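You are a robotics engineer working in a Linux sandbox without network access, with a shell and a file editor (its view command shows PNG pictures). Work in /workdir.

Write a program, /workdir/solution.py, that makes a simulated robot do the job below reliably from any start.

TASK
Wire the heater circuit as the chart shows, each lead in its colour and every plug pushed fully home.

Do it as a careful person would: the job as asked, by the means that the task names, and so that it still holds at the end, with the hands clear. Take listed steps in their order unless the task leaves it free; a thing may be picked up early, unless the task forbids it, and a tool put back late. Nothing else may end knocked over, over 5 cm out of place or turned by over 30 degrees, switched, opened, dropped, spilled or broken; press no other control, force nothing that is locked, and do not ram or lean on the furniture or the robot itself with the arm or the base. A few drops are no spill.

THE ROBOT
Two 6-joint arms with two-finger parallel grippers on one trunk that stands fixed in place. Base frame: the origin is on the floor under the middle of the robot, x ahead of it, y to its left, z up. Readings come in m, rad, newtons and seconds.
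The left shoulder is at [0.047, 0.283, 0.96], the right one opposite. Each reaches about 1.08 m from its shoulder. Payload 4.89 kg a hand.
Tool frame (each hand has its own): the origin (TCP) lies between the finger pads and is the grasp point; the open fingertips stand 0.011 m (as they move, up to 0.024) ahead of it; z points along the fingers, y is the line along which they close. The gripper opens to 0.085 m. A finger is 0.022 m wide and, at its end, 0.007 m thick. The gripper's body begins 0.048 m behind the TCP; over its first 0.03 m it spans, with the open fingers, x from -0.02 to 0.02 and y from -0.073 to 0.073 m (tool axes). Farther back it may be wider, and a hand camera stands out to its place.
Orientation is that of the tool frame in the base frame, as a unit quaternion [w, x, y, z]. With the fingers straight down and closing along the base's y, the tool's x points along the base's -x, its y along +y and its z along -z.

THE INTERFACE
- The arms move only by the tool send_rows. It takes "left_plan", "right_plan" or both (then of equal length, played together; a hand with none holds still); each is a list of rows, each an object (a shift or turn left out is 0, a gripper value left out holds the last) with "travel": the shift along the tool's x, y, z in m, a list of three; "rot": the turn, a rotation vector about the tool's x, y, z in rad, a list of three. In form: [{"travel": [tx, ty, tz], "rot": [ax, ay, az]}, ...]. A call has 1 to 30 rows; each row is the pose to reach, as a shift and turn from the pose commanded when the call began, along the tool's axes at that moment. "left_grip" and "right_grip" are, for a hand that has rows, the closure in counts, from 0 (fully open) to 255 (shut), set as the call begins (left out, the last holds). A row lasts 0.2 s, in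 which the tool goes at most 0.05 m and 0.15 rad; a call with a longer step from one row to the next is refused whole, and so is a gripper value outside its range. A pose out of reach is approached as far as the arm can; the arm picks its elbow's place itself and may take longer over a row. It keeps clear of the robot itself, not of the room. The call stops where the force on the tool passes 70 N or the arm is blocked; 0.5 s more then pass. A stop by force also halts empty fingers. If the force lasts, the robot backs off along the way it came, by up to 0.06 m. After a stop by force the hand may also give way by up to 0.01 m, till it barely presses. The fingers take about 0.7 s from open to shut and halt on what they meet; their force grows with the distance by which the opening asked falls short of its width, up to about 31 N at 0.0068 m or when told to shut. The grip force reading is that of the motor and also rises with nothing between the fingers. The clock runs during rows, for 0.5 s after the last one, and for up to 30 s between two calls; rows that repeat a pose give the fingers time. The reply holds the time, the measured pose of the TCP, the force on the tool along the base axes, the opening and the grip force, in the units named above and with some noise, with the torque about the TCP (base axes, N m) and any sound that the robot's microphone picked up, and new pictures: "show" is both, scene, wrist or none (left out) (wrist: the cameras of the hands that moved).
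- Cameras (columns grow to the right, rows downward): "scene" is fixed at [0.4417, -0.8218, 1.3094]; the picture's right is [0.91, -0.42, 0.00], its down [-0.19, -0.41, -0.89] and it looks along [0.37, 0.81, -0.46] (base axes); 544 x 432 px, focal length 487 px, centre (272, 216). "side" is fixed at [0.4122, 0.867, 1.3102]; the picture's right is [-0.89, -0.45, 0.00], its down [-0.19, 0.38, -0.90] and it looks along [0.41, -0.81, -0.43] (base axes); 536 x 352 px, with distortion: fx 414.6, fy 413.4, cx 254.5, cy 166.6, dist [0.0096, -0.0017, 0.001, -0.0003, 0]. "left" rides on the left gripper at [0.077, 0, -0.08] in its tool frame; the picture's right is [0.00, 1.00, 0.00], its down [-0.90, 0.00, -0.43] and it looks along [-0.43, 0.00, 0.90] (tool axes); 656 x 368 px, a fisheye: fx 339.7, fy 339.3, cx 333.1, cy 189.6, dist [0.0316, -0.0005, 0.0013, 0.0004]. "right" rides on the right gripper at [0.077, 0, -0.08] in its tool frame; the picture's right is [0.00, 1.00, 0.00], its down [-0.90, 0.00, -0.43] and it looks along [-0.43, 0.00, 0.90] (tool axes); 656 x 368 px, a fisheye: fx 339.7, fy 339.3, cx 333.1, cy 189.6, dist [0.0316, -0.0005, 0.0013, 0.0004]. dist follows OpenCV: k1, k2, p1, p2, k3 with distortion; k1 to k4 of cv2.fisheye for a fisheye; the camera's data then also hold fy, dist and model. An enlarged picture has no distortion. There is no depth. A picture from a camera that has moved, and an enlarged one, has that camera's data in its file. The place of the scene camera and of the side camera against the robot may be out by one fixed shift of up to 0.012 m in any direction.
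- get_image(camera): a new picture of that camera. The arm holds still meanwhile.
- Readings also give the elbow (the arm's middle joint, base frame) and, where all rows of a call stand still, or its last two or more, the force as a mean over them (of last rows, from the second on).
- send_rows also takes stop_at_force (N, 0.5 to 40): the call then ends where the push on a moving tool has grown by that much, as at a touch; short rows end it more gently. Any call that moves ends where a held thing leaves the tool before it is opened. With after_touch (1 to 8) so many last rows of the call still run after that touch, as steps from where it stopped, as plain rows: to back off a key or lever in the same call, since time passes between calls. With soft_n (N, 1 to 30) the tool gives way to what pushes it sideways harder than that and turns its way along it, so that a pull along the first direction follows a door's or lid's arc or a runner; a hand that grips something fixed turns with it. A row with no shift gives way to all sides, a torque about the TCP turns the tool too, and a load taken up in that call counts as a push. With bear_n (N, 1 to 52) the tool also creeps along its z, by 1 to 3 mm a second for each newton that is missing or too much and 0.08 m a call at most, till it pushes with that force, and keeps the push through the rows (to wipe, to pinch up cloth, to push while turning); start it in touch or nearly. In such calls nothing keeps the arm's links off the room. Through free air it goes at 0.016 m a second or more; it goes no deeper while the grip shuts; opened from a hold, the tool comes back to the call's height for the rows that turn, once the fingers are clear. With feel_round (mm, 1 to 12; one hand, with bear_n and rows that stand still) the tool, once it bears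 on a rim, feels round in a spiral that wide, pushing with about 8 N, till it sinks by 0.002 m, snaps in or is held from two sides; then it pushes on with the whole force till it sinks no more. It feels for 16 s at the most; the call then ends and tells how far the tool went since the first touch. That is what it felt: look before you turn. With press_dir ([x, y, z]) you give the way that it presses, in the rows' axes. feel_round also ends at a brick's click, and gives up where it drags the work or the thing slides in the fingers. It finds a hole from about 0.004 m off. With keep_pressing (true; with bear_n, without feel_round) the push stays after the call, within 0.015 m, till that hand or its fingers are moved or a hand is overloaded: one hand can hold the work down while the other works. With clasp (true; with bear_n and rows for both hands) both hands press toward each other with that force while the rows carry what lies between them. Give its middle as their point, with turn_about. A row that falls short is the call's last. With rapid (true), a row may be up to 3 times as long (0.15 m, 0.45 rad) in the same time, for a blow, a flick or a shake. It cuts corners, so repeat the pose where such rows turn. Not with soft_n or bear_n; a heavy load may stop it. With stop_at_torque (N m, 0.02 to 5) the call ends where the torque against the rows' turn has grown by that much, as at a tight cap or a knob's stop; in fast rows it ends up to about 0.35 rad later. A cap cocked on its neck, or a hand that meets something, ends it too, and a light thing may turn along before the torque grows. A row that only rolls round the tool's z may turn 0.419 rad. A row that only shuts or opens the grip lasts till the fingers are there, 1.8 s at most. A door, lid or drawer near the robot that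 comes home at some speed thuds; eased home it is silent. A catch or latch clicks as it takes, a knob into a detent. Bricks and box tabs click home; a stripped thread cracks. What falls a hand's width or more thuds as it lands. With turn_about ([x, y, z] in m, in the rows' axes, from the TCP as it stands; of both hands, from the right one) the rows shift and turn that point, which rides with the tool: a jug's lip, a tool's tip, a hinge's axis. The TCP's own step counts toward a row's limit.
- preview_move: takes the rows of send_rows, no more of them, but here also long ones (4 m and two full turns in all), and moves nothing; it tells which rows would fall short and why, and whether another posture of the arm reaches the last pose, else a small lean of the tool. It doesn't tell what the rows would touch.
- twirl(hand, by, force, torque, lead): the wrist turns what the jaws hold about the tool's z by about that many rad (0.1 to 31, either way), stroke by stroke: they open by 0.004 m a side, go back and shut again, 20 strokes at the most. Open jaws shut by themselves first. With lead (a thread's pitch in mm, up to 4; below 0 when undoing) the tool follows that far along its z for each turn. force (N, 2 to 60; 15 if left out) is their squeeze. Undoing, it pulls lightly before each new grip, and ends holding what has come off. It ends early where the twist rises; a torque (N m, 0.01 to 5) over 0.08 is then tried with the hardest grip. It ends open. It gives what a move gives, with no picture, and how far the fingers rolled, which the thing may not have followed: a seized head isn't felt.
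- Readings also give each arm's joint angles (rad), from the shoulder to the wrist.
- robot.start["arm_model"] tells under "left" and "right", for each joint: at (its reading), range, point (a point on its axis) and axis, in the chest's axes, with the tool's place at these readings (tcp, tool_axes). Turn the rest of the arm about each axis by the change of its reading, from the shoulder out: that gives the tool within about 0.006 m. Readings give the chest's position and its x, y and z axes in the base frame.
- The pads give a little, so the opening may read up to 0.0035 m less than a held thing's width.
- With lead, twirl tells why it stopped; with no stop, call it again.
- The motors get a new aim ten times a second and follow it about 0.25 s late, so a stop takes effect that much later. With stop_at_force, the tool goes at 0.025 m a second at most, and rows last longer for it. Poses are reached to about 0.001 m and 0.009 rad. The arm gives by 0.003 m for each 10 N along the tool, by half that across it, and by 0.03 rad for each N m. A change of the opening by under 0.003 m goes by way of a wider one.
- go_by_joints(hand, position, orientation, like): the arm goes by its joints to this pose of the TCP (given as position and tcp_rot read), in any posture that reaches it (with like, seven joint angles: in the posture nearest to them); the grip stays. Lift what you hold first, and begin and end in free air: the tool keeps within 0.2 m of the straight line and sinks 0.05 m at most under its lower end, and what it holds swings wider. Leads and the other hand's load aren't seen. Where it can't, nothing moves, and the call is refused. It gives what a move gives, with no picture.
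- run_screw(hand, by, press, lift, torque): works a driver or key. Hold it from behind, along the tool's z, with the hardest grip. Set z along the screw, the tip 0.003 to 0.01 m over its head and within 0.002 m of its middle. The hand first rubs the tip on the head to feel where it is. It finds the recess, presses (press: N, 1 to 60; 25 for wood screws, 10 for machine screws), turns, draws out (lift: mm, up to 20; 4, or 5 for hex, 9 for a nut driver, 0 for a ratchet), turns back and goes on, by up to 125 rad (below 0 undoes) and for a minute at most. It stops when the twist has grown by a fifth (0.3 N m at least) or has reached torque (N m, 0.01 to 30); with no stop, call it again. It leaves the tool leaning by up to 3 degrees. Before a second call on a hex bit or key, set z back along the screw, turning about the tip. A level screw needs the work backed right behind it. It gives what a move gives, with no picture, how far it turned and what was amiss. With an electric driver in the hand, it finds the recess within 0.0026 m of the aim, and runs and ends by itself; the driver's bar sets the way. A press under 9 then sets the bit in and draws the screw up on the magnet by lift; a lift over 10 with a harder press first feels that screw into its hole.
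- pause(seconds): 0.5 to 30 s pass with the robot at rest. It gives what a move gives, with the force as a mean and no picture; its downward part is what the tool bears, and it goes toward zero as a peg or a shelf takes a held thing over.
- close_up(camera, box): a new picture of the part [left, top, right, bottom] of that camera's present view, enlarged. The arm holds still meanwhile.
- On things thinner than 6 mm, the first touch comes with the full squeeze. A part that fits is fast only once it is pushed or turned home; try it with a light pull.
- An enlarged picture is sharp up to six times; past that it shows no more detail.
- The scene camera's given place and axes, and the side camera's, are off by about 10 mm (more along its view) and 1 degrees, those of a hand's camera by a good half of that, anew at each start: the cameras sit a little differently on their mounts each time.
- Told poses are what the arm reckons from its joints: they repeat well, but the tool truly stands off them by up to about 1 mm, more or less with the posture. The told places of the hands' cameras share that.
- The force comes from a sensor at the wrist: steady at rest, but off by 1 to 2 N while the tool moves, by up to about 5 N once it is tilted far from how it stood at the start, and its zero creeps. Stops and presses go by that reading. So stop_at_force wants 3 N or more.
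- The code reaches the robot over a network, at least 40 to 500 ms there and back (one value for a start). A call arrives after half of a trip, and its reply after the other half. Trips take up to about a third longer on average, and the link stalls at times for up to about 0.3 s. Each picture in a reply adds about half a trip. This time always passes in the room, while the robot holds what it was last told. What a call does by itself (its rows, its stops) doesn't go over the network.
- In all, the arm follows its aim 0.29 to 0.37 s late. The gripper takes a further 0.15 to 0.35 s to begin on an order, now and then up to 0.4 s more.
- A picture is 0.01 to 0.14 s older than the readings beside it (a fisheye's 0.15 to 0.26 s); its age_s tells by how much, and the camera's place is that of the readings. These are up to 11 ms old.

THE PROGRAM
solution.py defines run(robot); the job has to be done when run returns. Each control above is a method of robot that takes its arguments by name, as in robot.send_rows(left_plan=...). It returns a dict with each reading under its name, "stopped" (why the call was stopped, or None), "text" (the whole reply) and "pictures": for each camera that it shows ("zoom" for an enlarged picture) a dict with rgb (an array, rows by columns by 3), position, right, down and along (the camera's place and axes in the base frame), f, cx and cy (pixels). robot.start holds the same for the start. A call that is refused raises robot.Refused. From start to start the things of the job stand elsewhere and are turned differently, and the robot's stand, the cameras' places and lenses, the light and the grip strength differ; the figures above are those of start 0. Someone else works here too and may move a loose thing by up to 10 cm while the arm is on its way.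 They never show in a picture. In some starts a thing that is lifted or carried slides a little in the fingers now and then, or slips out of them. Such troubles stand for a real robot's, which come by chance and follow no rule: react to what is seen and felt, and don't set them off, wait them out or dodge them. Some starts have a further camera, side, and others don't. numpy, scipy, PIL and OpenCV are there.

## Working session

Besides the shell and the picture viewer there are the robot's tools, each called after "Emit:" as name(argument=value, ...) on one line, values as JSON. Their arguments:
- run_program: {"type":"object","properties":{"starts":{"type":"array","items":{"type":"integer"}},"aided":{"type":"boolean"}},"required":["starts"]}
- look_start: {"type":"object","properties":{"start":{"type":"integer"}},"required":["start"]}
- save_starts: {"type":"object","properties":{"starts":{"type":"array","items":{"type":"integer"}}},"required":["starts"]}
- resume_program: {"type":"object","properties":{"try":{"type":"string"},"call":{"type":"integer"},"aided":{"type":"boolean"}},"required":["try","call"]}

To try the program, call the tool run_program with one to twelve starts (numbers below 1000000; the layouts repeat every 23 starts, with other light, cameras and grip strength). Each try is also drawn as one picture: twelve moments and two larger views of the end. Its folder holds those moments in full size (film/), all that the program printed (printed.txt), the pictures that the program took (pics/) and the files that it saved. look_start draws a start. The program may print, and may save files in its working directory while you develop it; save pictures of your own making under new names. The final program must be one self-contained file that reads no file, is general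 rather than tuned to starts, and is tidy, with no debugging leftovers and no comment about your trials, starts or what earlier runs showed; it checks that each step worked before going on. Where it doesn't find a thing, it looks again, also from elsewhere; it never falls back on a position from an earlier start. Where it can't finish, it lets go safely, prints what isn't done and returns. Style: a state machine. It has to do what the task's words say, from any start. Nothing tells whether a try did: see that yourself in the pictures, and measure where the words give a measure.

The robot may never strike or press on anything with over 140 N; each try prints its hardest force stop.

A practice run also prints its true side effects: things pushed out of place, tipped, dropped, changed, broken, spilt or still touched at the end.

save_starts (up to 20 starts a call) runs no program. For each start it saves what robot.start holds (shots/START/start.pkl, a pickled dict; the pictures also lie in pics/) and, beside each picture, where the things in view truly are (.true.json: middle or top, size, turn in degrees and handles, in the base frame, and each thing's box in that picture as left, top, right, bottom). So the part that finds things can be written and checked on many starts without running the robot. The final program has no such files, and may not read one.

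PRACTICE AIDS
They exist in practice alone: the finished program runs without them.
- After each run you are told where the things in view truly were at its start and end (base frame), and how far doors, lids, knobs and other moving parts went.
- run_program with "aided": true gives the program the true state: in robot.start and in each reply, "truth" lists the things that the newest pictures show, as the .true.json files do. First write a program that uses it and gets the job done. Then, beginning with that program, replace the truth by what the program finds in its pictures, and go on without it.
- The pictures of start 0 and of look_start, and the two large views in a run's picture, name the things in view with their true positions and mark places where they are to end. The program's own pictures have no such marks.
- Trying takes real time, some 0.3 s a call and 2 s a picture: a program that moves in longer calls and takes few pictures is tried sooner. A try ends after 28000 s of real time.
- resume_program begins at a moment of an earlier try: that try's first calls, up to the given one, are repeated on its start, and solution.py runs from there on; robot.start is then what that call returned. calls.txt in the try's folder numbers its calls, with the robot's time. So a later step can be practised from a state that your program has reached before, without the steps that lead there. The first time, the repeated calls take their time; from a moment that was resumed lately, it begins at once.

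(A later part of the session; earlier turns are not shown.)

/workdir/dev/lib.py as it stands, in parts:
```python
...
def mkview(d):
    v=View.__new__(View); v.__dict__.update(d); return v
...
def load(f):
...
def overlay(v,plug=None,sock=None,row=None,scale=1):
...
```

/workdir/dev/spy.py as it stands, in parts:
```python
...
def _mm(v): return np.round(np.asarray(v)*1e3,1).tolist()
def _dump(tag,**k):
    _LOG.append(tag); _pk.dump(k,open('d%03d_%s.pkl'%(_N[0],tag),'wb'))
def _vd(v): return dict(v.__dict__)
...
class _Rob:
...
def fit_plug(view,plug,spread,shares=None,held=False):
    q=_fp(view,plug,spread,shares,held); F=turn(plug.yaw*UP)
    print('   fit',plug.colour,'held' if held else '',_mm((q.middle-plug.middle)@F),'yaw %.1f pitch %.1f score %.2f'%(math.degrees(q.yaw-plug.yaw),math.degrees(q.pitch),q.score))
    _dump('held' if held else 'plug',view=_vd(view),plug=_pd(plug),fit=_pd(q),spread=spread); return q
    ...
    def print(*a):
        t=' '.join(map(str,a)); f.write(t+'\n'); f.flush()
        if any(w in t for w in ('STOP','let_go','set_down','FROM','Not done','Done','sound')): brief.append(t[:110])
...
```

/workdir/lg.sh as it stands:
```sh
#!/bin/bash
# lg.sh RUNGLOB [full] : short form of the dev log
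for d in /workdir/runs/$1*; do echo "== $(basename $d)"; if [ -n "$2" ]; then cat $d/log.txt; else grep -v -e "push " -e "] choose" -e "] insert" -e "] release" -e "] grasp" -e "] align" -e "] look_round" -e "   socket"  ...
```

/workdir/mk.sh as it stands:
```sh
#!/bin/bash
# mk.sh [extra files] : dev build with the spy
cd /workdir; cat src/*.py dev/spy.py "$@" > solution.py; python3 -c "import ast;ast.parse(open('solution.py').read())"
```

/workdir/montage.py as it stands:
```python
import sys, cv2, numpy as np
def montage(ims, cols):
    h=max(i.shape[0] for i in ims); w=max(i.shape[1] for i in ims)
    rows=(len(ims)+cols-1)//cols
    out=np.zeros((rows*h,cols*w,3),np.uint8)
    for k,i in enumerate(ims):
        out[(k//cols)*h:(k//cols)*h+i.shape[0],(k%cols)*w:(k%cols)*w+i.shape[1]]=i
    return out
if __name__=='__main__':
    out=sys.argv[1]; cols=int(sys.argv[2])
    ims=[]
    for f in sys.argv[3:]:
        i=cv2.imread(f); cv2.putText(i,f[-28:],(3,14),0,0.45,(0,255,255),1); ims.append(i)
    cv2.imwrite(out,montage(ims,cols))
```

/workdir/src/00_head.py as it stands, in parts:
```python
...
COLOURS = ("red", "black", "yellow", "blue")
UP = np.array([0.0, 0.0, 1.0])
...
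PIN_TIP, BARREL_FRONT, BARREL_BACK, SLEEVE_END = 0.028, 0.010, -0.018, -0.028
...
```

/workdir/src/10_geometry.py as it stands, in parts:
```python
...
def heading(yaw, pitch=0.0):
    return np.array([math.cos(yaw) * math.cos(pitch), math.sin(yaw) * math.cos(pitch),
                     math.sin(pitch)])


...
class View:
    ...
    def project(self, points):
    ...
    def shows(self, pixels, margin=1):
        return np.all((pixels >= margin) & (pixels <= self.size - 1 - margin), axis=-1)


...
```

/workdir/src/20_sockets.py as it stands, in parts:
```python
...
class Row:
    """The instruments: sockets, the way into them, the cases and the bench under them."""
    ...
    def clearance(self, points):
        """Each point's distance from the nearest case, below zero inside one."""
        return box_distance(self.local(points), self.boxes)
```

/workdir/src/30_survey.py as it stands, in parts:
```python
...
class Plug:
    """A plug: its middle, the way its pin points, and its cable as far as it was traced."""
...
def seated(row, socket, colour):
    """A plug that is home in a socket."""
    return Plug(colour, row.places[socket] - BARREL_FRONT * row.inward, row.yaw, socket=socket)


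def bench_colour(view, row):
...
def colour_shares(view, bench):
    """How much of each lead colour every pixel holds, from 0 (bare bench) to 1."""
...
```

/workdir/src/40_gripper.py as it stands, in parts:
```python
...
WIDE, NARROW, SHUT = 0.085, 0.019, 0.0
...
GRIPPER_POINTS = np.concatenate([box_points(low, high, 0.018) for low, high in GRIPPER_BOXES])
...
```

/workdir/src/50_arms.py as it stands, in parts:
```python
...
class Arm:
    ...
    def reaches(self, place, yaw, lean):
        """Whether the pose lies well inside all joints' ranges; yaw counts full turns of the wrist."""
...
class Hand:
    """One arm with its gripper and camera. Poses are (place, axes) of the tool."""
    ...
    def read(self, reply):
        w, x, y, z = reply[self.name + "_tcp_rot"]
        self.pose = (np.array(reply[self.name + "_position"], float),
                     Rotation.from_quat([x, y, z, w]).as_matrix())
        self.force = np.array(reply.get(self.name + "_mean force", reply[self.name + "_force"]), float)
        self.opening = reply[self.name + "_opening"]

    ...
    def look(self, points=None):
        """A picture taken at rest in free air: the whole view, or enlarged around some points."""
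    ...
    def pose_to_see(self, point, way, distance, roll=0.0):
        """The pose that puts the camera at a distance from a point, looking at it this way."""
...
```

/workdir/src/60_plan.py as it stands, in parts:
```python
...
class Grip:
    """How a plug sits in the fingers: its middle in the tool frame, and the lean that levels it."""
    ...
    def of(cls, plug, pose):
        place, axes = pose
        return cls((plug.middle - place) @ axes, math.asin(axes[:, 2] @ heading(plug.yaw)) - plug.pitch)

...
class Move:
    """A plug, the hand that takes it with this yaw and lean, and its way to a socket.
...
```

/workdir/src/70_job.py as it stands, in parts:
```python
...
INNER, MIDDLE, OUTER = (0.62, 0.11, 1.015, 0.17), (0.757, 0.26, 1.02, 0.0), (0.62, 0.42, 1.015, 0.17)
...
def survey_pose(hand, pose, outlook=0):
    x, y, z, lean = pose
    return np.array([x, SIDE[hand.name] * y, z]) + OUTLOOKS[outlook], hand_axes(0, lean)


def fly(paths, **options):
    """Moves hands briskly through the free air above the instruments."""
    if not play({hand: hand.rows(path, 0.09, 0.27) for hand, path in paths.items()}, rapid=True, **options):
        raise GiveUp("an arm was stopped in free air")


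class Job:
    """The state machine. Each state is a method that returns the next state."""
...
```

```bash
cd /workdir && ./lg.sh 015_start17 full | cut -c1-220
```

```text
== 015_start17
#0 [0s/0s] calibrate 
#44 [81s/37s] look_round 
   wired [] loose red(711,238,-22|0.83>y342) red(750,342,-22|0.83>y238) red(858,243,0|0.79>y135) red(865,135,7|0.73>y243) bla(836,77,7|0.82>y-150) bla(853,-150,7|0.60>y77) yel(945,-528,-7|0.76>y-420) yel(967,-420,-7|0.67
#53 [97s/43s] choose 
#53 [100s/43s] approach blue (862,-248) right yaw 0 lean 14 -> 7 land [768, -359]
   fit blue  [-2.9, 1.2, -0.1] yaw -0.7 pitch 0.9 score 1.47
#56 [108s/52s] grasp 
#59 [113s/57s] carry z -0.2 open 11.5
#61 [131s/66s] align 
   fit blue held [0.9, 0.4, -0.1] yaw 0.2 pitch 0.3 score 0.53
   socket [-0.3, 0.2, 0.3] score 0.72
#62 [133s/66s] insert 
   push 5.0 tip [4.8, -0.0, -0.7] F 1.0 [-0.2, 0.2] 0.0115
   push 25.1 tip [18.5, -0.2, -0.5] F 23.2 [-0.8, 3.5] 0.0115
   push 16.9 tip [18.5, -0.3, -1.1] F -1.4 [1.1, -1.3] 0.0115
#66 [151s/75s] release 
#68 [154s/78s] look_round 
   wired [7] loose red(710,240,-22|0.81>y344) red(860,245,7|0.81>y135) red(746,344,-22|0.77>y240) red(865,135,7|0.75>y245) bla(836,77,0|0.80>y-150) bla(853,-150,7|0.64>y77) yel(945,-528,-7|0.75>y-420) yel(969,-420,-7|0.7
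#77 [171s/84s] choose 
#77 [171s/84s] approach blue (820,-372) right yaw -37 lean 9 -> 9 land None
   fit blue  [-3.6, -0.9, 0.1] yaw -1.6 pitch 1.0 score 1.47
#81 [181s/91s] grasp 
#84 [187s/96s] carry z -0.2 open 11.5
#85 [197s/100s] align 
   fit blue held [0.7, 0.1, -0.6] yaw 0.0 pitch -0.4 score 0.48
   socket [-0.4, 0.3, -0.0] score 0.80
#86 [199s/100s] insert 
   push 5.0 tip [4.8, -0.3, -0.4] F 0.7 [-0.7, -0.2] 0.0115
   push 25.1 tip [18.7, -0.5, -0.6] F 21.7 [-2.0, 2.6] 0.0115
   push 17.4 tip [18.7, -0.4, -1.0] F -1.6 [-1.3, -1.2] 0.0115
#90 [216s/109s] release 
#92 [219s/113s] look_round 
   wired [7, 9] loose red(711,238,-22|0.83>y342) red(750,342,-22|0.82>y238) red(858,243,0|0.81>y135) red(865,135,7|0.73>y243) bla(834,77,7|0.80>y-150) bla(855,-150,7|0.64>y77) yel(947,-530,-15|0.75>y-420) yel(967,-420,-7
#101 [236s/118s] choose 
#101 [239s/118s] approach red (865,135) left yaw 7 lean 14 -> 4 land [711, 120]
   fit red  [-2.5, -0.9, 0.2] yaw -4.0 pitch 1.8 score 1.59
#104 [248s/127s] grasp 
#107 [255s/133s] carry z -0.1 open 11.5
#109 [272s/141s] align 
   fit red held [0.2, -1.1, 0.7] yaw -0.5 pitch -1.9 score 0.49
   socket [-0.5, 0.1, 0.7] score 0.72
#110 [275s/141s] insert 
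   push 5.0 tip [4.8, -0.3, 0.3] F 1.9 [2.1, 0.9] 0.0115
   push 25.1 tip [18.2, -0.6, 0.6] F 22.2 [6.6, 3.9] 0.0115
   push 17.2 tip [18.2, -0.5, 0.3] F -1.5 [0.9, 0.2] 0.0115
#114 [291s/150s] release 
#116 [295s/154s] look_round 
   wired [4, 7, 9] loose red(711,238,-22|0.81>y342) red(750,342,-22|0.81>y238) red(723,108,82|0.71>4) bla(836,77,7|0.79>y-150) bla(853,-150,7|0.63>y77) yel(945,-528,-7|0.75>y-420) yel(967,-420,-7|0.74>y-528)
#125 [312s/161s] choose 
#125 [312s/161s] approach red (723,108) left yaw 82 lean 9 -> 3 land None
   fit red  [-3.0, -0.5, -0.2] yaw -2.1 pitch 0.4 score 1.60
#129 [322s/167s] grasp 
#132 [328s/173s] carry z -0.2 open 11.5
#133 [342s/178s] align 
   fit red held [1.5, -1.5, 1.5] yaw -0.2 pitch -0.4 score 0.52
   socket [-0.3, 0.0, 0.6] score 0.78
#134 [344s/178s] insert 
   push 5.0 tip [4.5, -0.3, 0.6] F 1.3 [-0.9, -0.5] 0.0115
   push 25.1 tip [17.8, -0.6, 0.7] F 26.5 [3.9, 3.2] 0.0115
   push 15.9 tip [17.8, -0.5, 0.4] F -2.6 [-2.8, -2.1] 0.0115
#138 [366s/187s] release 
#140 [371s/191s] look_round 
   wired [3, 4, 7, 9] loose red(713,238,-22|0.81>y342) red(750,342,-22|0.80>y238) bla(836,77,0|0.80>y-150) bla(855,-150,7|0.64>y77) yel(945,-528,-7|0.76>y-420) yel(967,-420,-7|0.75>y-528)
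#149 [392s/197s] choose 
#149 [394s/197s] approach red (750,342) left yaw -22 lean 9 -> 1 land None
   fit red  [-2.4, -0.6, 0.1] yaw 1.7 pitch 1.4 score 1.57
#152 [406s/206s] grasp 
#155 [413s/212s] carry z -0.1 open 11.5
#156 [423s/217s] align 
   fit red held [-0.5, -1.0, 0.6] yaw -0.1 pitch -1.3 score 0.51
   socket [-0.4, 0.1, 0.6] score 0.71
#157 [426s/217s] insert 
   push 5.0 tip [4.5, -0.4, 1.0] F 1.5 [-1.3, 0.9] 0.0115
   push 25.1 tip [17.9, -0.4, 1.1] F 24.2 [0.9, 5.4] 0.0112
   push 16.6 tip [17.9, -0.2, 0.4] F -2.7 [-2.1, 0.6] 0.0112
#161 [444s/226s] release 
#163 [449s/229s] look_round 
   wired [1, 3, 4, 7, 9] loose red(731,220,75|0.77>1) bla(834,77,7|0.77>y-150) bla(855,-150,7|0.64>y77) yel(947,-530,-15|0.75>y-420) yel(969,-420,-7|0.70>y-530)
#172 [469s/235s] choose 
#172 [469s/235s] approach red (731,220) left yaw 75 lean 9 -> 2 land None
   fit red  [-0.3, 0.4, 0.2] yaw 5.9 pitch 0.6 score 1.57
#176 [478s/241s] grasp 
#179 [485s/247s] carry z -0.1 open 11.5
#180 [496s/252s] align 
   fit red held [1.7, -1.3, 2.6] yaw 0.2 pitch 6.5 score 0.51
   socket [-0.1, -0.1, 0.6] score 0.63
#181 [499s/252s] insert 
   push 5.0 tip [4.4, 0.0, 0.6] F 1.3 [-0.7, 0.8] 0.0112
   push 25.1 tip [19.3, -0.4, -0.2] F 22.3 [2.7, 3.2] 0.0112
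   push 17.2 tip [19.2, -0.2, 0.0] F -4.6 [-2.7, -0.7] 0.0115
#185 [522s/261s] release 
#187 [527s/266s] look_round 
   wired [1, 2, 3, 4, 7, 9] loose bla(836,75,0|0.59>y-150) bla(855,-150,7|0.56>y75) yel(947,-530,-15|0.77>y-420) yel(965,-420,-7|0.67>y-530)
#196 [544s/272s] choose 
#196 [546s/272s] approach yellow (947,-530) right yaw -15 lean 9 -> 8 land [709, -184]
   fit yellow  [-5.8, 1.1, 0.1] yaw 4.5 pitch 1.0 score 1.60
#199 [556s/280s] grasp 
#202 [563s/285s] carry z -0.1 open 11.5
#204 [593s/296s] align 
   fit yellow held [0.7, 0.2, -0.5] yaw -0.1 pitch 2.0 score 0.51
   socket [-0.3, 0.1, 0.0] score 0.73
#205 [595s/296s] insert 
   push 5.0 tip [4.9, -0.1, -0.8] F 1.3 [-0.6, 0.1] 0.0112
   push 25.1 tip [18.9, -0.3, -0.9] F 22.6 [-0.9, 3.5] 0.0115
   push 17.1 tip [18.6, -0.1, -1.3] F -2.4 [-0.4, -1.5] 0.0115
#209 [618s/305s] release 
#211 [622s/308s] look_round 
   wired [1, 2, 3, 4, 7, 8, 9] loose bla(834,75,0|0.63>y-150) bla(853,-150,7|0.59>y75) yel(729,-155,52|0.72>8)
#220 [643s/314s] choose 
#220 [643s/314s] approach yellow (729,-155) right yaw 52 lean 9 -> 6 land None
   fit yellow  [-0.6, 0.6, -0.1] yaw 4.4 pitch -0.6 score 1.58
#224 [655s/322s] grasp 
#227 [662s/328s] carry z -0.0 open 11.5
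#228 [676s/332s] align 
   fit yellow held [-0.2, 0.5, 0.2] yaw 0.2 pitch 1.6 score 0.45
   socket [-0.3, 0.3, 0.4] score 0.66
#229 [679s/332s] insert 
   push 5.0 tip [5.2, -0.1, -0.7] F 0.6 [0.9, 0.4] 0.0115
   push 25.1 tip [18.5, 0.0, -0.7] F 20.9 [-2.6, 3.1] 0.0115
   push 17.6 tip [18.5, -0.1, -1.0] F -1.6 [0.6, -1.0] 0.0115
#233 [702s/341s] release 
#235 [706s/345s] look_round 
   wired [1, 2, 3, 4, 6, 7, 8, 9] loose bla(836,77,0|0.62>y-156) bla(875,-156,0|0.46>y77)
#244 [725s/351s] choose 
#244 [725s/351s] look_round 
   wired [1, 2, 3, 4, 6, 7, 8, 9] loose bla(836,79,7|0.58>y74) bla(804,74,-157|0.35>y79)
#253 [741s/359s] choose 
#253 [741s/359s] look_round 
   wired [1, 2, 3, 4, 6, 7, 8, 9] loose bla(836,75,0|0.64>y-154) bla(869,-154,0|0.37>y75)
#262 [756s/368s] choose 
#262 [756s/368s] look_round 
   wired [1, 2, 3, 4, 6, 7, 8, 9] loose bla(836,79,7|0.61>y74) bla(804,74,-157|0.33>y79)
#271 [772s/376s] choose 
Not done: no plug can be taken
```

```bash
cd /workdir && ls runs/015_start17 | head -80 | tr '\n' ' '; echo; cat runs/015_start17/printed.txt | head -30; ls runs/015_start17/film; sed -n 178,190p runs/015_start17/calls.txt | cut -c1-300
```

```text
calls.txt d053_survey.pkl d056_plug.pkl d062_held.pkl d062_socket.pkl d077_survey.pkl d081_plug.pkl d086_held.pkl d086_socket.pkl d101_survey.pkl d104_plug.pkl d110_held.pkl d110_socket.pkl d125_survey.pkl d129_plug.pkl d134_held.pkl d134_socket.pkl d149_survey.pkl d152_plug.pkl d157_held.pkl d157_socket.pkl d172_survey.pkl d176_plug.pkl d181_held.pkl d181_socket.pkl d196_survey.pkl d199_plug.pkl d205_held.pkl d205_socket.pkl d220_survey.pkl d224_plug.pkl d229_held.pkl d229_socket.pkl d244_survey.pkl d253_survey.pkl d262_survey.pkl d271_survey.pkl film film.png log.txt pics printed.txt solution.py state044.pkl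 state068.pkl state092.pkl state116.pkl state140.pkl state163.pkl state187.pkl state211.pkl state235.pkl state244.pkl state253.pkl state262.pkl 
Not done: no plug can be taken
wall 13:08:38 772
00_0s.png
01_24s.png
02_42s.png
03_72s.png
04_89s.png
05_113s.png
06_133s.png
07_167s.png
08_204s.png
09_258s.png
10_309s.png
11_377s.png
178 246.1 s send_rows
179 247.4 s send_rows
180 252.8 s send_rows
181 252.8 s close_up
182 255.8 s send_rows
183 258.4 s send_rows
184 259.9 s send_rows
185 261.7 s send_rows
186 264.0 s send_rows
187 266.2 s send_rows
188 268.2 s send_rows
189 268.3 s get_image
190 268.4 s get_image
```

```bash
cd /workdir && ./lg.sh 015_start0 | cut -c1-200; ./lg.sh 015_start3 | cut -c1-200
```

```text
== 015_start0
#0 [0s/0s] calibrate 
#48 [93s/43s] approach yellow (863,-314) right yaw 0 lean 14 -> 8 land None
   fit yellow  [-1.9, -1.6, -0.1] yaw -1.0 pitch -0.7 score 1.63
#54 [105s/56s] carry z 0.6 open 11.6
   fit yellow held [0.6, -0.1, -0.5] yaw -0.1 pitch 1.3 score 0.54
#71 [152s/79s] approach yellow (854,-412) right yaw -29 lean 9 -> 6 land None
   fit yellow  [-1.9, -2.3, 0.4] yaw -4.0 pitch 1.7 score 1.59
#77 [166s/92s] carry z 0.5 open 12.1
   fit yellow held [0.2, -0.0, -0.7] yaw -0.5 pitch -1.4 score 0.49
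#94 [220s/115s] approach blue (793,-78) right yaw -37 lean 9 -> 9 land None
   fit blue  [-2.7, 0.3, 0.1] yaw 1.9 pitch 1.5 score 1.53
#100 [234s/128s] carry z 0.5 open 11.6
   fit blue held [1.5, -0.3, -2.2] yaw 0.5 pitch -0.4 score 0.52
#117 [286s/151s] approach blue (686,-205) right yaw -127 lean 9 -> 7 land None
   fit blue  [0.8, 0.2, 0.0] yaw 2.3 pitch 0.6 score 1.51
#124 [301s/164s] carry z 0.5 open 12.1
   fit blue held [2.2, -0.1, -1.4] yaw 0.0 pitch 0.9 score 0.43
#141 [367s/188s] approach red (958,474) left yaw -15 lean 9 -> 1 land [709, 48]
   fit red  [-4.8, 0.2, -0.0] yaw -3.0 pitch 1.1 score 1.55
#147 [386s/202s] carry z 0.3 open 11.6
   fit red held [2.7, 0.7, -1.4] yaw -0.1 pitch -0.2 score 0.50
#166 [465s/232s] approach red (729,16) left yaw -60 lean 14 -> 2 land None
   fit red  [-2.3, -1.0, 0.0] yaw -3.4 pitch 0.7 score 1.55
#173 [481s/244s] carry z 0.3 open 12.1
   fit red held [0.8, 0.3, -0.7] yaw -0.1 pitch 0.2 score 0.44
#191 [531s/269s] approach black (797,23) left yaw 15 lean 20 -> 5 land [708, 163]
   fit black  [-2.0, 0.5, 0.2] yaw 0.3 pitch 1.4 score 1.56
#197 [546s/281s] carry z 0.1 open 11.2
   fit black held [3.2, 0.5, -1.9] yaw 0.1 pitch -0.0 score 0.52
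#216 [627s/311s] approach black (734,118) left yaw 22 lean 9 -> 0 land None
   fit black  [-1.2, 0.3, 0.3] yaw -1.8 pitch 1.1 score 1.48
#222 [644s/324s] carry z 0.1 open 11.6
   fit black held [2.6, 0.5, -2.4] yaw 0.4 pitch 0.6 score 0.56
#240 [708s/347s] approach red (857,325) left yaw -7 lean 9 -> 4 land [709, 109]
   fit red  [-0.5, 0.9, 0.1] yaw 2.5 pitch 0.5 score 1.59
#246 [720s/359s] carry z 0.3 open 11.6
   fit red held [2.8, 0.4, -1.3] yaw -0.2 pitch 0.8 score 0.52
#265 [771s/389s] approach red (878,-30) FROM 4 left yaw 0 lean 14 -> 4 land [708, 169]
   fit red  [0.1, 0.6, 0.2] yaw 0.3 pitch 1.3 score 1.44
#271 [780s/401s] carry z 37.8 open 11.6
   fit red held [3.1, 0.7, -2.1] yaw -0.1 pitch -0.7 score 0.51
#290 [828s/430s] approach red (878,-30) FROM 4 left yaw 0 lean 14 -> 4 land [709, 109]
   fit red  [0.0, 0.5, 0.2] yaw -0.3 pitch 1.5 score 1.41
#296 [836s/441s] carry z 38.2 open 11.6
   fit red held [1.8, 0.4, -1.5] yaw 0.1 pitch -1.4 score 0.52
#314 [885s/469s] approach red (797,7) left yaw 104 lean 9 -> 3 land None
   fit red  [-3.3, 2.4, -0.0] yaw 4.5 pitch -0.1 score 1.46
#321 [901s/481s] carry z 0.2 open 12.4
   fit red held [-1.6, 1.1, -0.1] yaw 0.4 pitch 0.8 score 0.46
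#338 [944s/505s] inspect 
== 015_start3
#0 [0s/0s] calibrate 
#52 [96s/42s] approach blue (854,-132) right yaw -7 lean 9 -> 7 land [772, -312]
   fit blue  [-1.7, -0.8, 0.0] yaw -1.8 pitch 1.0 score 1.51
#58 [108s/54s] carry z 0.2 open 11.5
   fit blue held [0.5, -0.5, 0.2] yaw -0.2 pitch -0.4 score 0.61
#76 [169s/81s] approach blue (807,-339) right yaw -45 lean 9 -> 9 land None
   fit blue  [0.2, 0.3, 0.1] yaw 0.3 pitch 1.0 score 1.46
#82 [183s/93s] carry z 0.2 open 11.5
   fit blue held [0.1, -0.6, 0.3] yaw -0.4 pitch -0.2 score 0.53
#99 [235s/116s] approach yellow (899,-356) right yaw 22 lean 9 -> 8 land [710, -77]
   fit yellow  [-4.8, 0.1, 0.1] yaw -1.4 pitch 0.4 score 1.57
#105 [248s/129s] carry z -0.1 open 11.5
   fit yellow held [1.0, -0.8, -0.3] yaw -0.0 pitch 0.0 score 0.49
#123 [306s/157s] approach yellow (752,-69) right yaw 59 lean 9 -> 6 land None
   fit yellow  [-2.0, 0.6, 0.3] yaw 2.2 pitch -0.0 score 1.55
#129 [321s/170s] carry z -0.0 open 11.5
   fit yellow held [-0.5, -0.5, 2.2] yaw 0.2 pitch 6.0 score 0.53
#146 [381s/193s] approach red (746,186) left yaw 15 lean 9 -> 1 land None
   fit red  [-1.8, -0.1, -0.1] yaw 1.0 pitch 0.4 score 1.53
#152 [398s/205s] carry z 0.2 open 11.5
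   fit red held [0.4, 0.1, -0.3] yaw -0.1 pitch -0.6 score 0.53
#169 [449s/227s] approach red (716,298) left yaw 67 lean 9 -> 2 land None
   fit red  [0.8, 0.3, -0.1] yaw 1.9 pitch 0.3 score 1.55
#176 [467s/238s] carry z 0.3 open 11.5
   fit red held [-0.5, 0.0, -0.4] yaw -0.5 pitch 0.2 score 0.44
#193 [518s/261s] approach black (755,-229) right yaw 7 lean 9 -> 5 land None
   fit black  [6.5, 0.3, 0.5] yaw 0.7 pitch 0.9 score 1.40
#199 [536s/273s] let_go z 10.4 open 2.1
#210 [569s/283s] approach red (824,263) left yaw 7 lean 9 -> 4 land [709, 89]
   fit red  [-0.8, -0.2, -0.0] yaw -0.3 pitch 0.8 score 1.51
#216 [583s/295s] carry z 0.4 open 11.5
   fit red held [0.6, 0.1, -0.4] yaw -0.0 pitch 0.6 score 0.50
#234 [655s/323s] approach red (649,32) left yaw -142 lean 9 -> 3 land None
   fit red  [10.1, -0.8, 0.2] yaw 2.9 pitch 0.3 score 1.52
#241 [673s/336s] carry z 0.1 open 11.5
   fit red held [-0.8, -0.2, -1.0] yaw -0.0 pitch 0.4 score 0.50
#259 [740s/362s] approach black (729,0) left yaw 7 lean 24 -> 5 land [729, 163]
   fit black  [-3.9, -0.7, 0.2] yaw 1.2 pitch 0.9 score 1.58
#265 [751s/375s] carry z 0.3 open 11.5
   fit black held [5.1, 0.3, -2.1] yaw 0.1 pitch 2.1 score 0.48
#285 [803s/408s] approach black (743,126) left yaw 45 lean 9 -> 0 land None
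   fit black  [-0.8, 0.1, -0.1] yaw -1.3 pitch 1.0 score 1.58
#291 [813s/420s] carry z 0.2 open 11.5
   fit black held [0.9, -0.1, -0.7] yaw -0.3 pitch -0.1 score 0.61
#308 [848s/441s] inspect 
```

```bash
cd /workdir && cat > /tmp/v1.py <<'E'
exec(open('dev/t13.py').read().split("if __name__")[0])
ims=[]
for n in (157,181):
    D=pickle.load(open(f'runs/015_start17/d{n}_held.pkl','rb')); v=mkview(D['view']); s=pickle.load(open(f'runs/015_start17/d{n}_socket.pkl','rb'))
    ims.append(overlay(v,Plug(**D['fit']),s['fit'],Row(s['places'])))
D=pickle.load(open('runs/015_start17/d244_survey.pkl','rb'))
a=np.hstack(ims); 
vs=[cv2.resize(v['rgb'][...,::-1],(656,368)) for v in D['views']]
cv2.imwrite('view/a.png',np.vstack([a,np.hstack([vs[0],vs[1]]),np.hstack([vs[2],vs[3]])]))
E
python3 /tmp/v1.py
```

```text
(no output)
```

View /workdir/view/a.png

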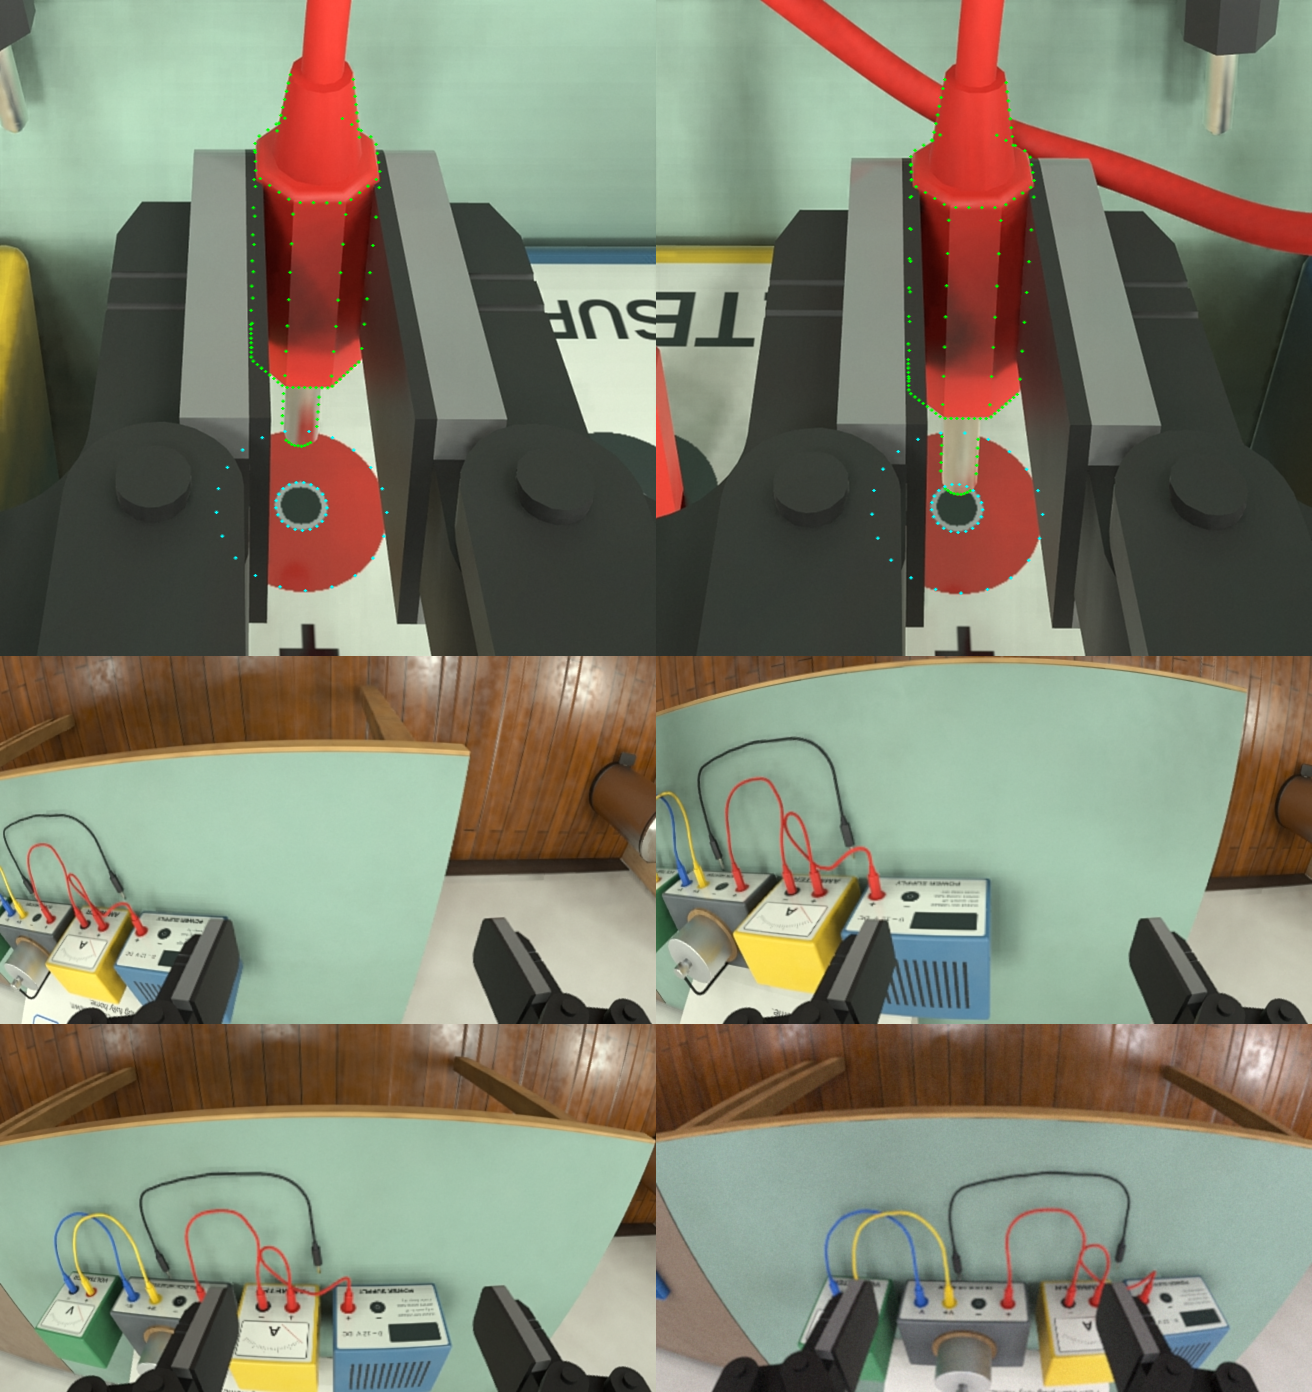

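```bash
cd /workdir && grep -A1 -e "#256" -e "#281" -e "#305" runs/015_start0/log.txt | cut -c1-250; grep -B3 -A6 "#193" runs/015_start3/log.txt | cut -c1-300; cat > /tmp/v1.py <<'E'
exec(open('dev/t13.py').read().split("if __name__")[0])
ims=[]
for n in (240,265,290,314):
    D=pickle.load(open(f'runs/015_start0/d{n}_survey.pkl','rb'))
    ims.append(D['views'][0 if n==240 else 2]['rgb'][...,::-1] if 0 else [v['rgb'][...,::-1] for v in D['views'] if abs(v['told_origin'][1]-0.11)<0.03][0])
D=pickle.load(open('runs/015_start3/d193_survey.pkl','rb'))
ims.append([v['rgb'][...,::-1] for v in D['views'] if abs(v['told_origin'][1]+0.11)<0.03][0])
D=pickle.load(open(glob.glob('runs/015_start3/d19[5-7]_plug.pkl')[0],'rb')); ims.append(overlay(mkview(D['view']),Plug(**D['fit'])))
cv2.imwrite('view/a.png',montage(ims,2))
E
python3 /tmp/v1.py
```

```text
#256 [756s/383s] look_round 
   wired [0, 1, 2, 4, 5, 6, 7, 8, 9] loose red(750,96,67|0.67>4)
--
#281 [814s/424s] look_round 
   wired [0, 1, 2, 4, 5, 6, 7, 8, 9] loose red(817,7,97|0.65>4)
--
#305 [871s/463s] look_round 
   wired [0, 1, 2, 4, 5, 6, 7, 8, 9] loose red(797,7,104|0.52>4)
#182 [498s/252s] release 
#184 [501s/256s] look_round 
   wired [1, 2, 6, 7, 8, 9] loose red(824,263,7|0.78>y153) red(841,153,0|0.53>y263) bla(727,0,7|0.78>y-229) bla(755,-229,7|0.60>y0)
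#193 [518s/261s] choose 
#193 [518s/261s] approach black (755,-229) right yaw 7 lean 9 -> 5 land None
   fit black  [6.5, 0.3, 0.5] yaw 0.7 pitch 0.9 score 1.40
#196 [526s/268s] grasp 
#199 [536s/273s] let_go z 10.4 open 2.1
#201 [549s/278s] look_round 
   wired [1, 2, 6, 7, 8, 9] loose red(824,263,7|0.76>y153) red(841,153,0|0.51>y263) bla(727,0,7|0.80>y-231) bla(757,-231,0|0.58>y0)
#210 [568s/283s] choose 
```

View /workdir/view/a.png

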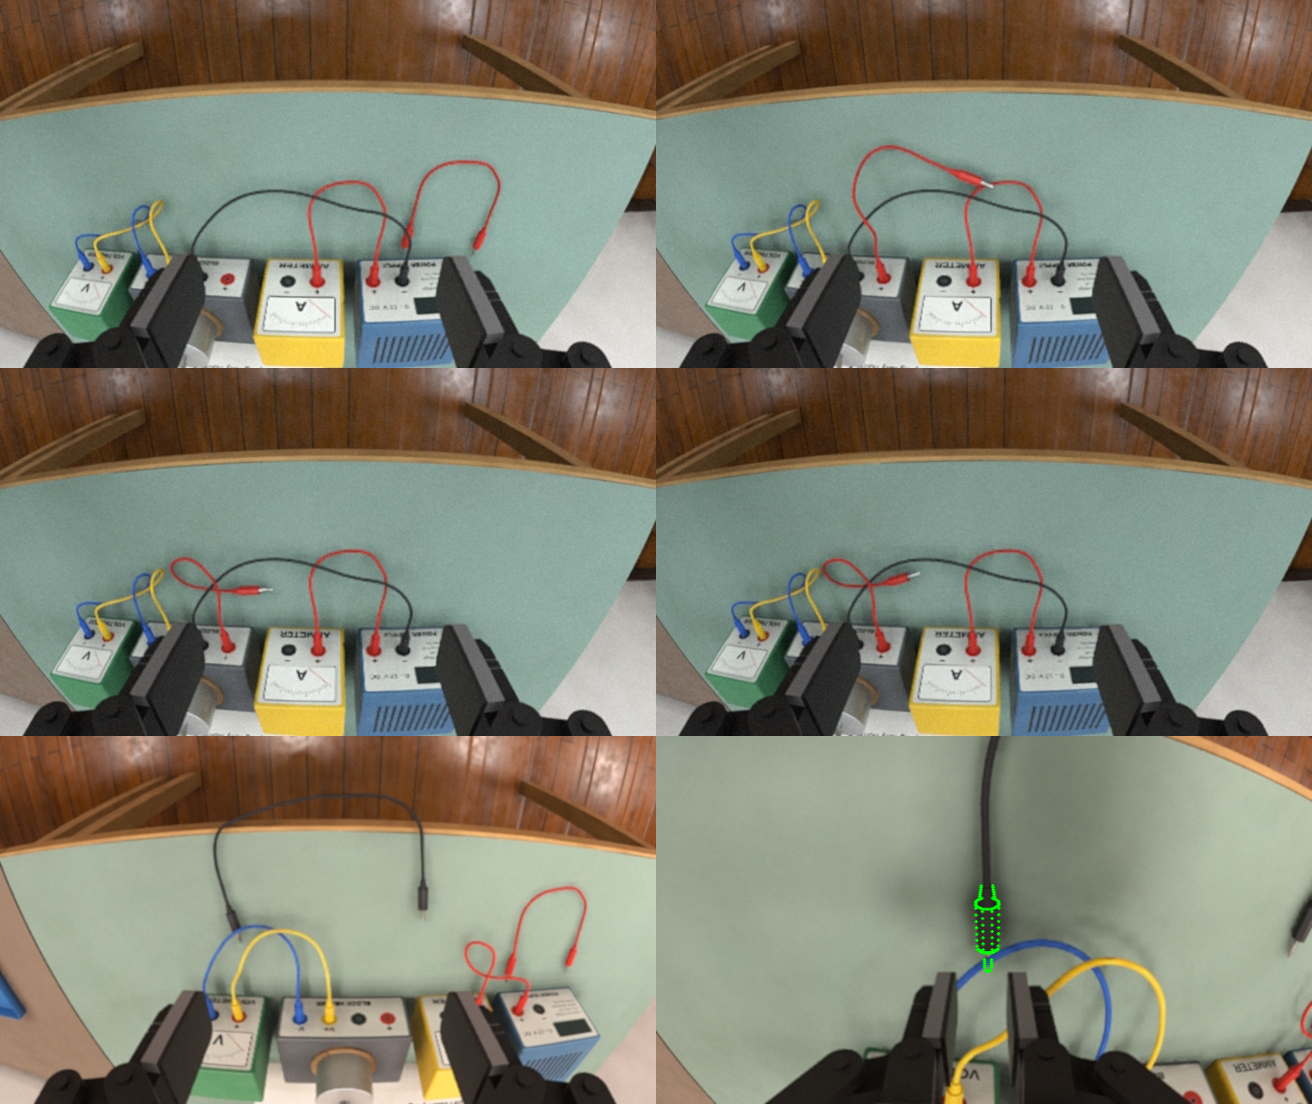

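```bash
cd /workdir && cat > /tmp/v2.py <<'E'
exec(open('dev/t13.py').read().split("if __name__")[0])
ims=[]
for n in (172,196,220,244,253):
    D=pickle.load(open(f'runs/015_start17/d{n}_survey.pkl','rb')); row=Row(D['places']); V=[mkview(v) for v in D['views']]
    out=[]
    for k,c in sorted(D['wired'].items()):
        p=seated(row,k,c)
        vs=[v for v in V if v.shows(v.project(p.middle),20) and v.clear[tuple(np.rint(v.project(p.middle)).astype(int)[::-1])] and (v.origin[1]>0)==(k<5)]
        vs.sort(key=lambda v:np.linalg.norm(v.origin-p.middle))
        r=[]
        for v in vs[:2]:
            sh=np.ascontiguousarray(colour_shares(v,bench_colour(v,row))[...,COLOURS.index(c)])
            q=fit_plug(v,p,(0.002,0.0004,0.0002,0.01,0.01)); r.append('%.1f'%((q.middle-p.middle)[0]*1e3))
            if k==2 and v is vs[0]:
                c0=np.rint(v.project(p.middle)).astype(int); ims.append(cv2.resize(v.rgb[max(c0[1]-40,0):c0[1]+40,max(c0[0]-50,0):c0[0]+50,::-1],(300,240),interpolation=cv2.INTER_CUBIC))
        out.append('%d:%s'%(k,'/'.join(r)))
    print(n,' '.join(out))
cv2.imwrite('view/a.png',montage(ims,4))
E
python3 /tmp/v2.py
```

```text
172 1:2.5/4.3 3:2.9/-2.6 4:1.0/2.9 7:3.6/5.0 9:2.8/-2.0
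196 1:2.5/4.4 2:3.2/4.6 3:3.4/-3.0 4:1.4/3.0 7:2.8/5.3 9:3.1/-1.8
220 1:2.7/5.1 2:3.3/4.7 3:3.5/-1.6 4:1.6/3.5 7:3.6/4.7 8:-0.8/-2.1 9:-0.3/-2.9
244 1:2.4/3.0 2:2.4/3.9 3:2.4/-1.5 4:1.2/3.0 6:2.9/-0.6 7:3.3/5.4 8:-1.1/-1.4 9:3.5/-2.1
253 1:2.4/1.9 2:1.7/3.9 3:1.6/-2.4 4:1.8/2.3 6:0.8/-0.1 7:4.0/4.1 8:-0.8/-2.5 9:3.2/-2.6
```

View /workdir/view/a.png

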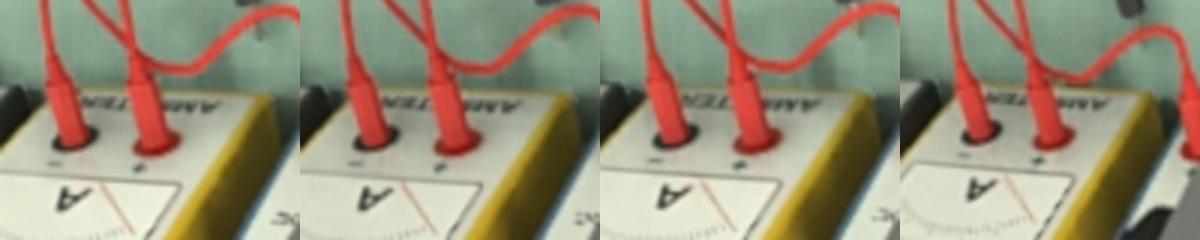

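```bash
cd /workdir && python3 - <<'E'
import pickle,numpy as np
D=pickle.load(open('runs/015_start17/d181_held.pkl','rb')); print(D['plug'],D['fit'],D['view']['tool'])
m=D['plug']['middle'].tolist()
open('dev/e10.py','w').write('''
def _truth(s,tag):
    r=s.hands[0].robot.r.get_image(camera='scene')
    T=[t for t in r['truth'] if 'plug' in t['name'] and 'red' in t['name']]
    T.sort(key=lambda t:np.linalg.norm(np.array(t['centre'])-s.row.places[2]))
    print('TRUTH',tag,{k:v for k,v in T[0].items() if k not in ('box','size')})
_go=Hand.go
def _start(s):
    h=s.hands[0]; h.look()
    plug=Plug('red',np.array(%r),s.row.yaw)
    s.move=Move(plug,h,0,0.17,2,[],None); s.grip=Grip.of(plug,h.pose)
    def go(self,*a,**k):
        r=_go(self,*a,**k); _truth(s,''); return r
    Hand.go=go
    return s.align
Job.start=_start
def _lr(s):
    _truth(s,'withdrawn'); Hand.go=_go
    for k in sorted(s.wired):
        h=s.hands[k>4]; sock=s.sockets[h][k]
        for tilt in (1.15,0.9):
            pose=h.pose_to_see(sock-0.01*s.row.inward,heading(s.row.yaw,-tilt),0.24)
            if k in (1,7) and tilt>1: fly({s.hands[k<5]:[survey_pose(s.hands[k<5],OUTER)]})
            print(k,tilt,'reach',h.arm.reaches(pose[0],0,math.asin(pose[1][0,2])),'clear',s.row.clearance(pose[0]+GRIPPER_POINTS@pose[1].T).min(),_mm(pose[0]))
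            fly({h:[pose]},opening=WIDE)
            v=h.look(np.array([sock+0.014*UP,sock-0.045*s.row.inward])); _N[0]+=0
            _dump('seat%%d_%%d'%%(k,tilt*100),view=_vd(v),places=s.row.places,place=sock,colour=s.wired[k],k=k)
Job.look_round=_lr
'''%m)
E
python3 mkres.py 015_start17 180 start dev/e10.py
```

```text
{'colour': 'red', 'middle': array([0.84932776, 0.04483276, 0.78557285]), 'yaw': -0.006293766398321379, 'pitch': 0.0, 'score': 1.0, 'socket': None, 'mate': None, 'cable': None} {'colour': 'red', 'middle': array([0.85105654, 0.043535  , 0.7881303 ]), 'yaw': np.float64(-0.002935248272581568), 'pitch': np.float64(0.11309494540381365), 'score': 0.5093334039971156, 'socket': None, 'mate': None, 'cable': None} (array([0.84110442, 0.04484403, 0.80471363]), array([[-0.98615755,  0.00275504,  0.16578808],
       [ 0.0024335 ,  0.99999474, -0.00214255],
       [-0.16579312, -0.00170944, -0.98615907]]))
/workdir/runs/015_start17/state163.pkl {7: 'blue', 9: 'blue', 4: 'red', 3: 'red', 1: 'red'}
```

Emit:
resume_program(try="015_start17", call=180, aided=true)

```text
start 17: the program ran to its end; ended at 291 s after 42 calls; force stops 1, the hardest at 70 N; side effects: none; picture: runs/016_start17/film.png
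truly, at the start (base frame, m): red lead middle [0.647, 0.323, 0.742]; red plug middle [0.747, 0.344, 0.746], turned -110.0 degrees; red plug middle [0.709, 0.241, 0.746], turned -110.0 degrees; red lead middle [0.772, 0.186, 0.743]; red plug middle [0.856, 0.245, 0.746], turned -87.0 degrees; red plug middle [0.862, 0.136, 0.746], turned -87.0 degrees; black lead middle [0.745, -0.045, 0.742]; black plug middle [0.835, 0.079, 0.746], turned -85.0 degrees; black plug middle [0.856, -0.15, 0.746], turned -85.0 degrees; yellow lead middle [0.867, -0.458, 0.743]; yellow plug middle [0.964, -0.42, 0.746], turned -101.0 degrees; yellow plug middle [0.943, -0.528, 0.746], turned -101.0 degrees; blue lead middle [0.773, -0.3, 0.743]; blue plug middle [0.862, -0.247, 0.746], turned -91.0 degrees; blue plug middle [0.859, -0.357, 0.746], turned -91.0 degrees
truly, at the end (base frame, m): red lead middle [0.831, 0.057, 0.785]; red plug middle [0.88, 0.12, 0.785], turned -90.0 degrees; red plug middle [0.878, 0.045, 0.785], turned 90.0 degrees; red lead middle [0.794, -0.039, 0.767]; red plug middle [0.88, 0.005, 0.785], turned -90.0 degrees; red plug middle [0.88, -0.08, 0.785], turned -90.0 degrees; black lead middle [0.745, -0.045, 0.742]; black plug middle [0.835, 0.079, 0.746], turned -85.0 degrees; black plug middle [0.856, -0.15, 0.746], turned -85.0 degrees; yellow lead middle [0.867, -0.458, 0.743]; yellow plug middle [0.964, -0.42, 0.746], turned -101.0 degrees; yellow plug middle [0.943, -0.528, 0.746], turned -101.0 degrees; blue lead middle [0.796, -0.262, 0.77]; blue plug middle [0.88, -0.2, 0.785], turned -90.0 degrees; blue plug middle [0.88, -0.325, 0.785], turned -90.0 degrees; wiring chart middle [1.177, -0.087, 0.897], turned -96.0 degrees
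   #186 STOP stopped in row 9 (left hand): the force on the tool passed its limit at 70 N (the readings are fr
wall 13:40:54 93
```

```bash
cd /workdir && cut -c1-330 runs/016_start17/log.txt
```

```text
#182 [0s/0s] _start 
#183 [1s/0s] align 
   fit red held [1.9, -1.2, 2.1] yaw 0.2 pitch 6.7 score 0.52
   socket [-0.1, -0.0, 0.3] score 0.64
#184 [4s/0s] insert 
TRUTH  {'name': 'red plug', 'centre': [0.867, 0.045, 0.785], 'yaw': 90.0, 'tilt': 90, 'foot_top_z': [0.777, 0.793]}
   push 5.0 tip [5.1, -0.3, 0.5] F 1.7 [-0.6, 1.1] 0.0112
   #186 STOP stopped in row 9 (left hand): the force on the tool passed its limit at 70 N (the readings are from after the stop); the commanded pose is now the mea
TRUTH  {'name': 'red plug', 'centre': [0.88, 0.045, 0.785], 'yaw': 90.0, 'tilt': 90, 'foot_top_z': [0.777, 0.793]}
   push 25.1 tip [20.5, -0.2, -0.1] F 24.0 [3.7, 3.2] 0.0115
TRUTH  {'name': 'red plug', 'centre': [0.878, 0.045, 0.785], 'yaw': 90.0, 'tilt': 89, 'foot_top_z': [0.777, 0.794]}
   push 16.7 tip [19.0, -0.2, 0.2] F -6.2 [-1.7, -0.3] 0.0115
TRUTH  {'name': 'red plug', 'centre': [0.878, 0.045, 0.785], 'yaw': 90.0, 'tilt': 89, 'foot_top_z': [0.777, 0.794]}
#188 [37s/262s] release 
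TRUTH  {'name': 'red plug', 'centre': [0.878, 0.045, 0.785], 'yaw': 90.0, 'tilt': 90, 'foot_top_z': [0.777, 0.793]}
#190 [43s/266s] _lr 
TRUTH withdrawn {'name': 'red plug', 'centre': [0.878, 0.045, 0.785], 'yaw': 90.0, 'tilt': 90, 'foot_top_z': [0.777, 0.793]}
1 1.15 reach True clear 0.04657262051839495 [865.2, 129.4, 933.4]
1 0.9 reach True clear 0.060531241070647 [829.2, 129.6, 924.9]
2 1.15 reach True clear 0.03531487129171405 [865.1, 54.2, 933.6]
2 0.9 reach True clear 0.05214269306371628 [829.1, 54.4, 925.0]
3 1.15 reach True clear 0.03516116898239505 [865.1, 14.2, 933.5]
3 0.9 reach True clear 0.05188326833503152 [829.1, 14.5, 925.0]
4 1.15 reach False clear 0.026452676579278987 [865.3, -70.7, 933.4]
4 0.9 reach True clear 0.05522951959691087 [829.3, -70.5, 924.9]
7 1.15 reach True clear 0.019896073652272812 [871.1, -200.5, 925.3]
7 0.9 reach True clear 0.04890921665069521 [836.7, -200.3, 919.1]
9 1.15 reach True clear 0.02493291326901269 [871.4, -325.7, 925.3]
9 0.9 reach True clear 0.04008324498936913 [837.1, -325.5, 919.1]
```

```bash
cd /workdir
cat > /tmp/v3.py <<'E'
exec(open('dev/lib.py').read())
ims=[]
for f in sorted(glob.glob('runs/016*/d*seat*.pkl')):
    D=pickle.load(open(f,'rb'))
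    if D['k'] not in (1,2,3,7): continue
    v=mkview(D['view']); row=Row(D['places']); p=Plug(D['colour'],D['place']-BARREL_FRONT*row.inward,row.yaw)
    ims.append(cv2.resize(overlay(v,p,D['place'],row)[60:600,140:520],None,fx=0.85,fy=0.85,interpolation=cv2.INTER_AREA))
cv2.imwrite('view/a.png',montage(ims[0::2]+ims[1::2],4))
E
python3 /tmp/v3.py
```

```text
(no output)
```

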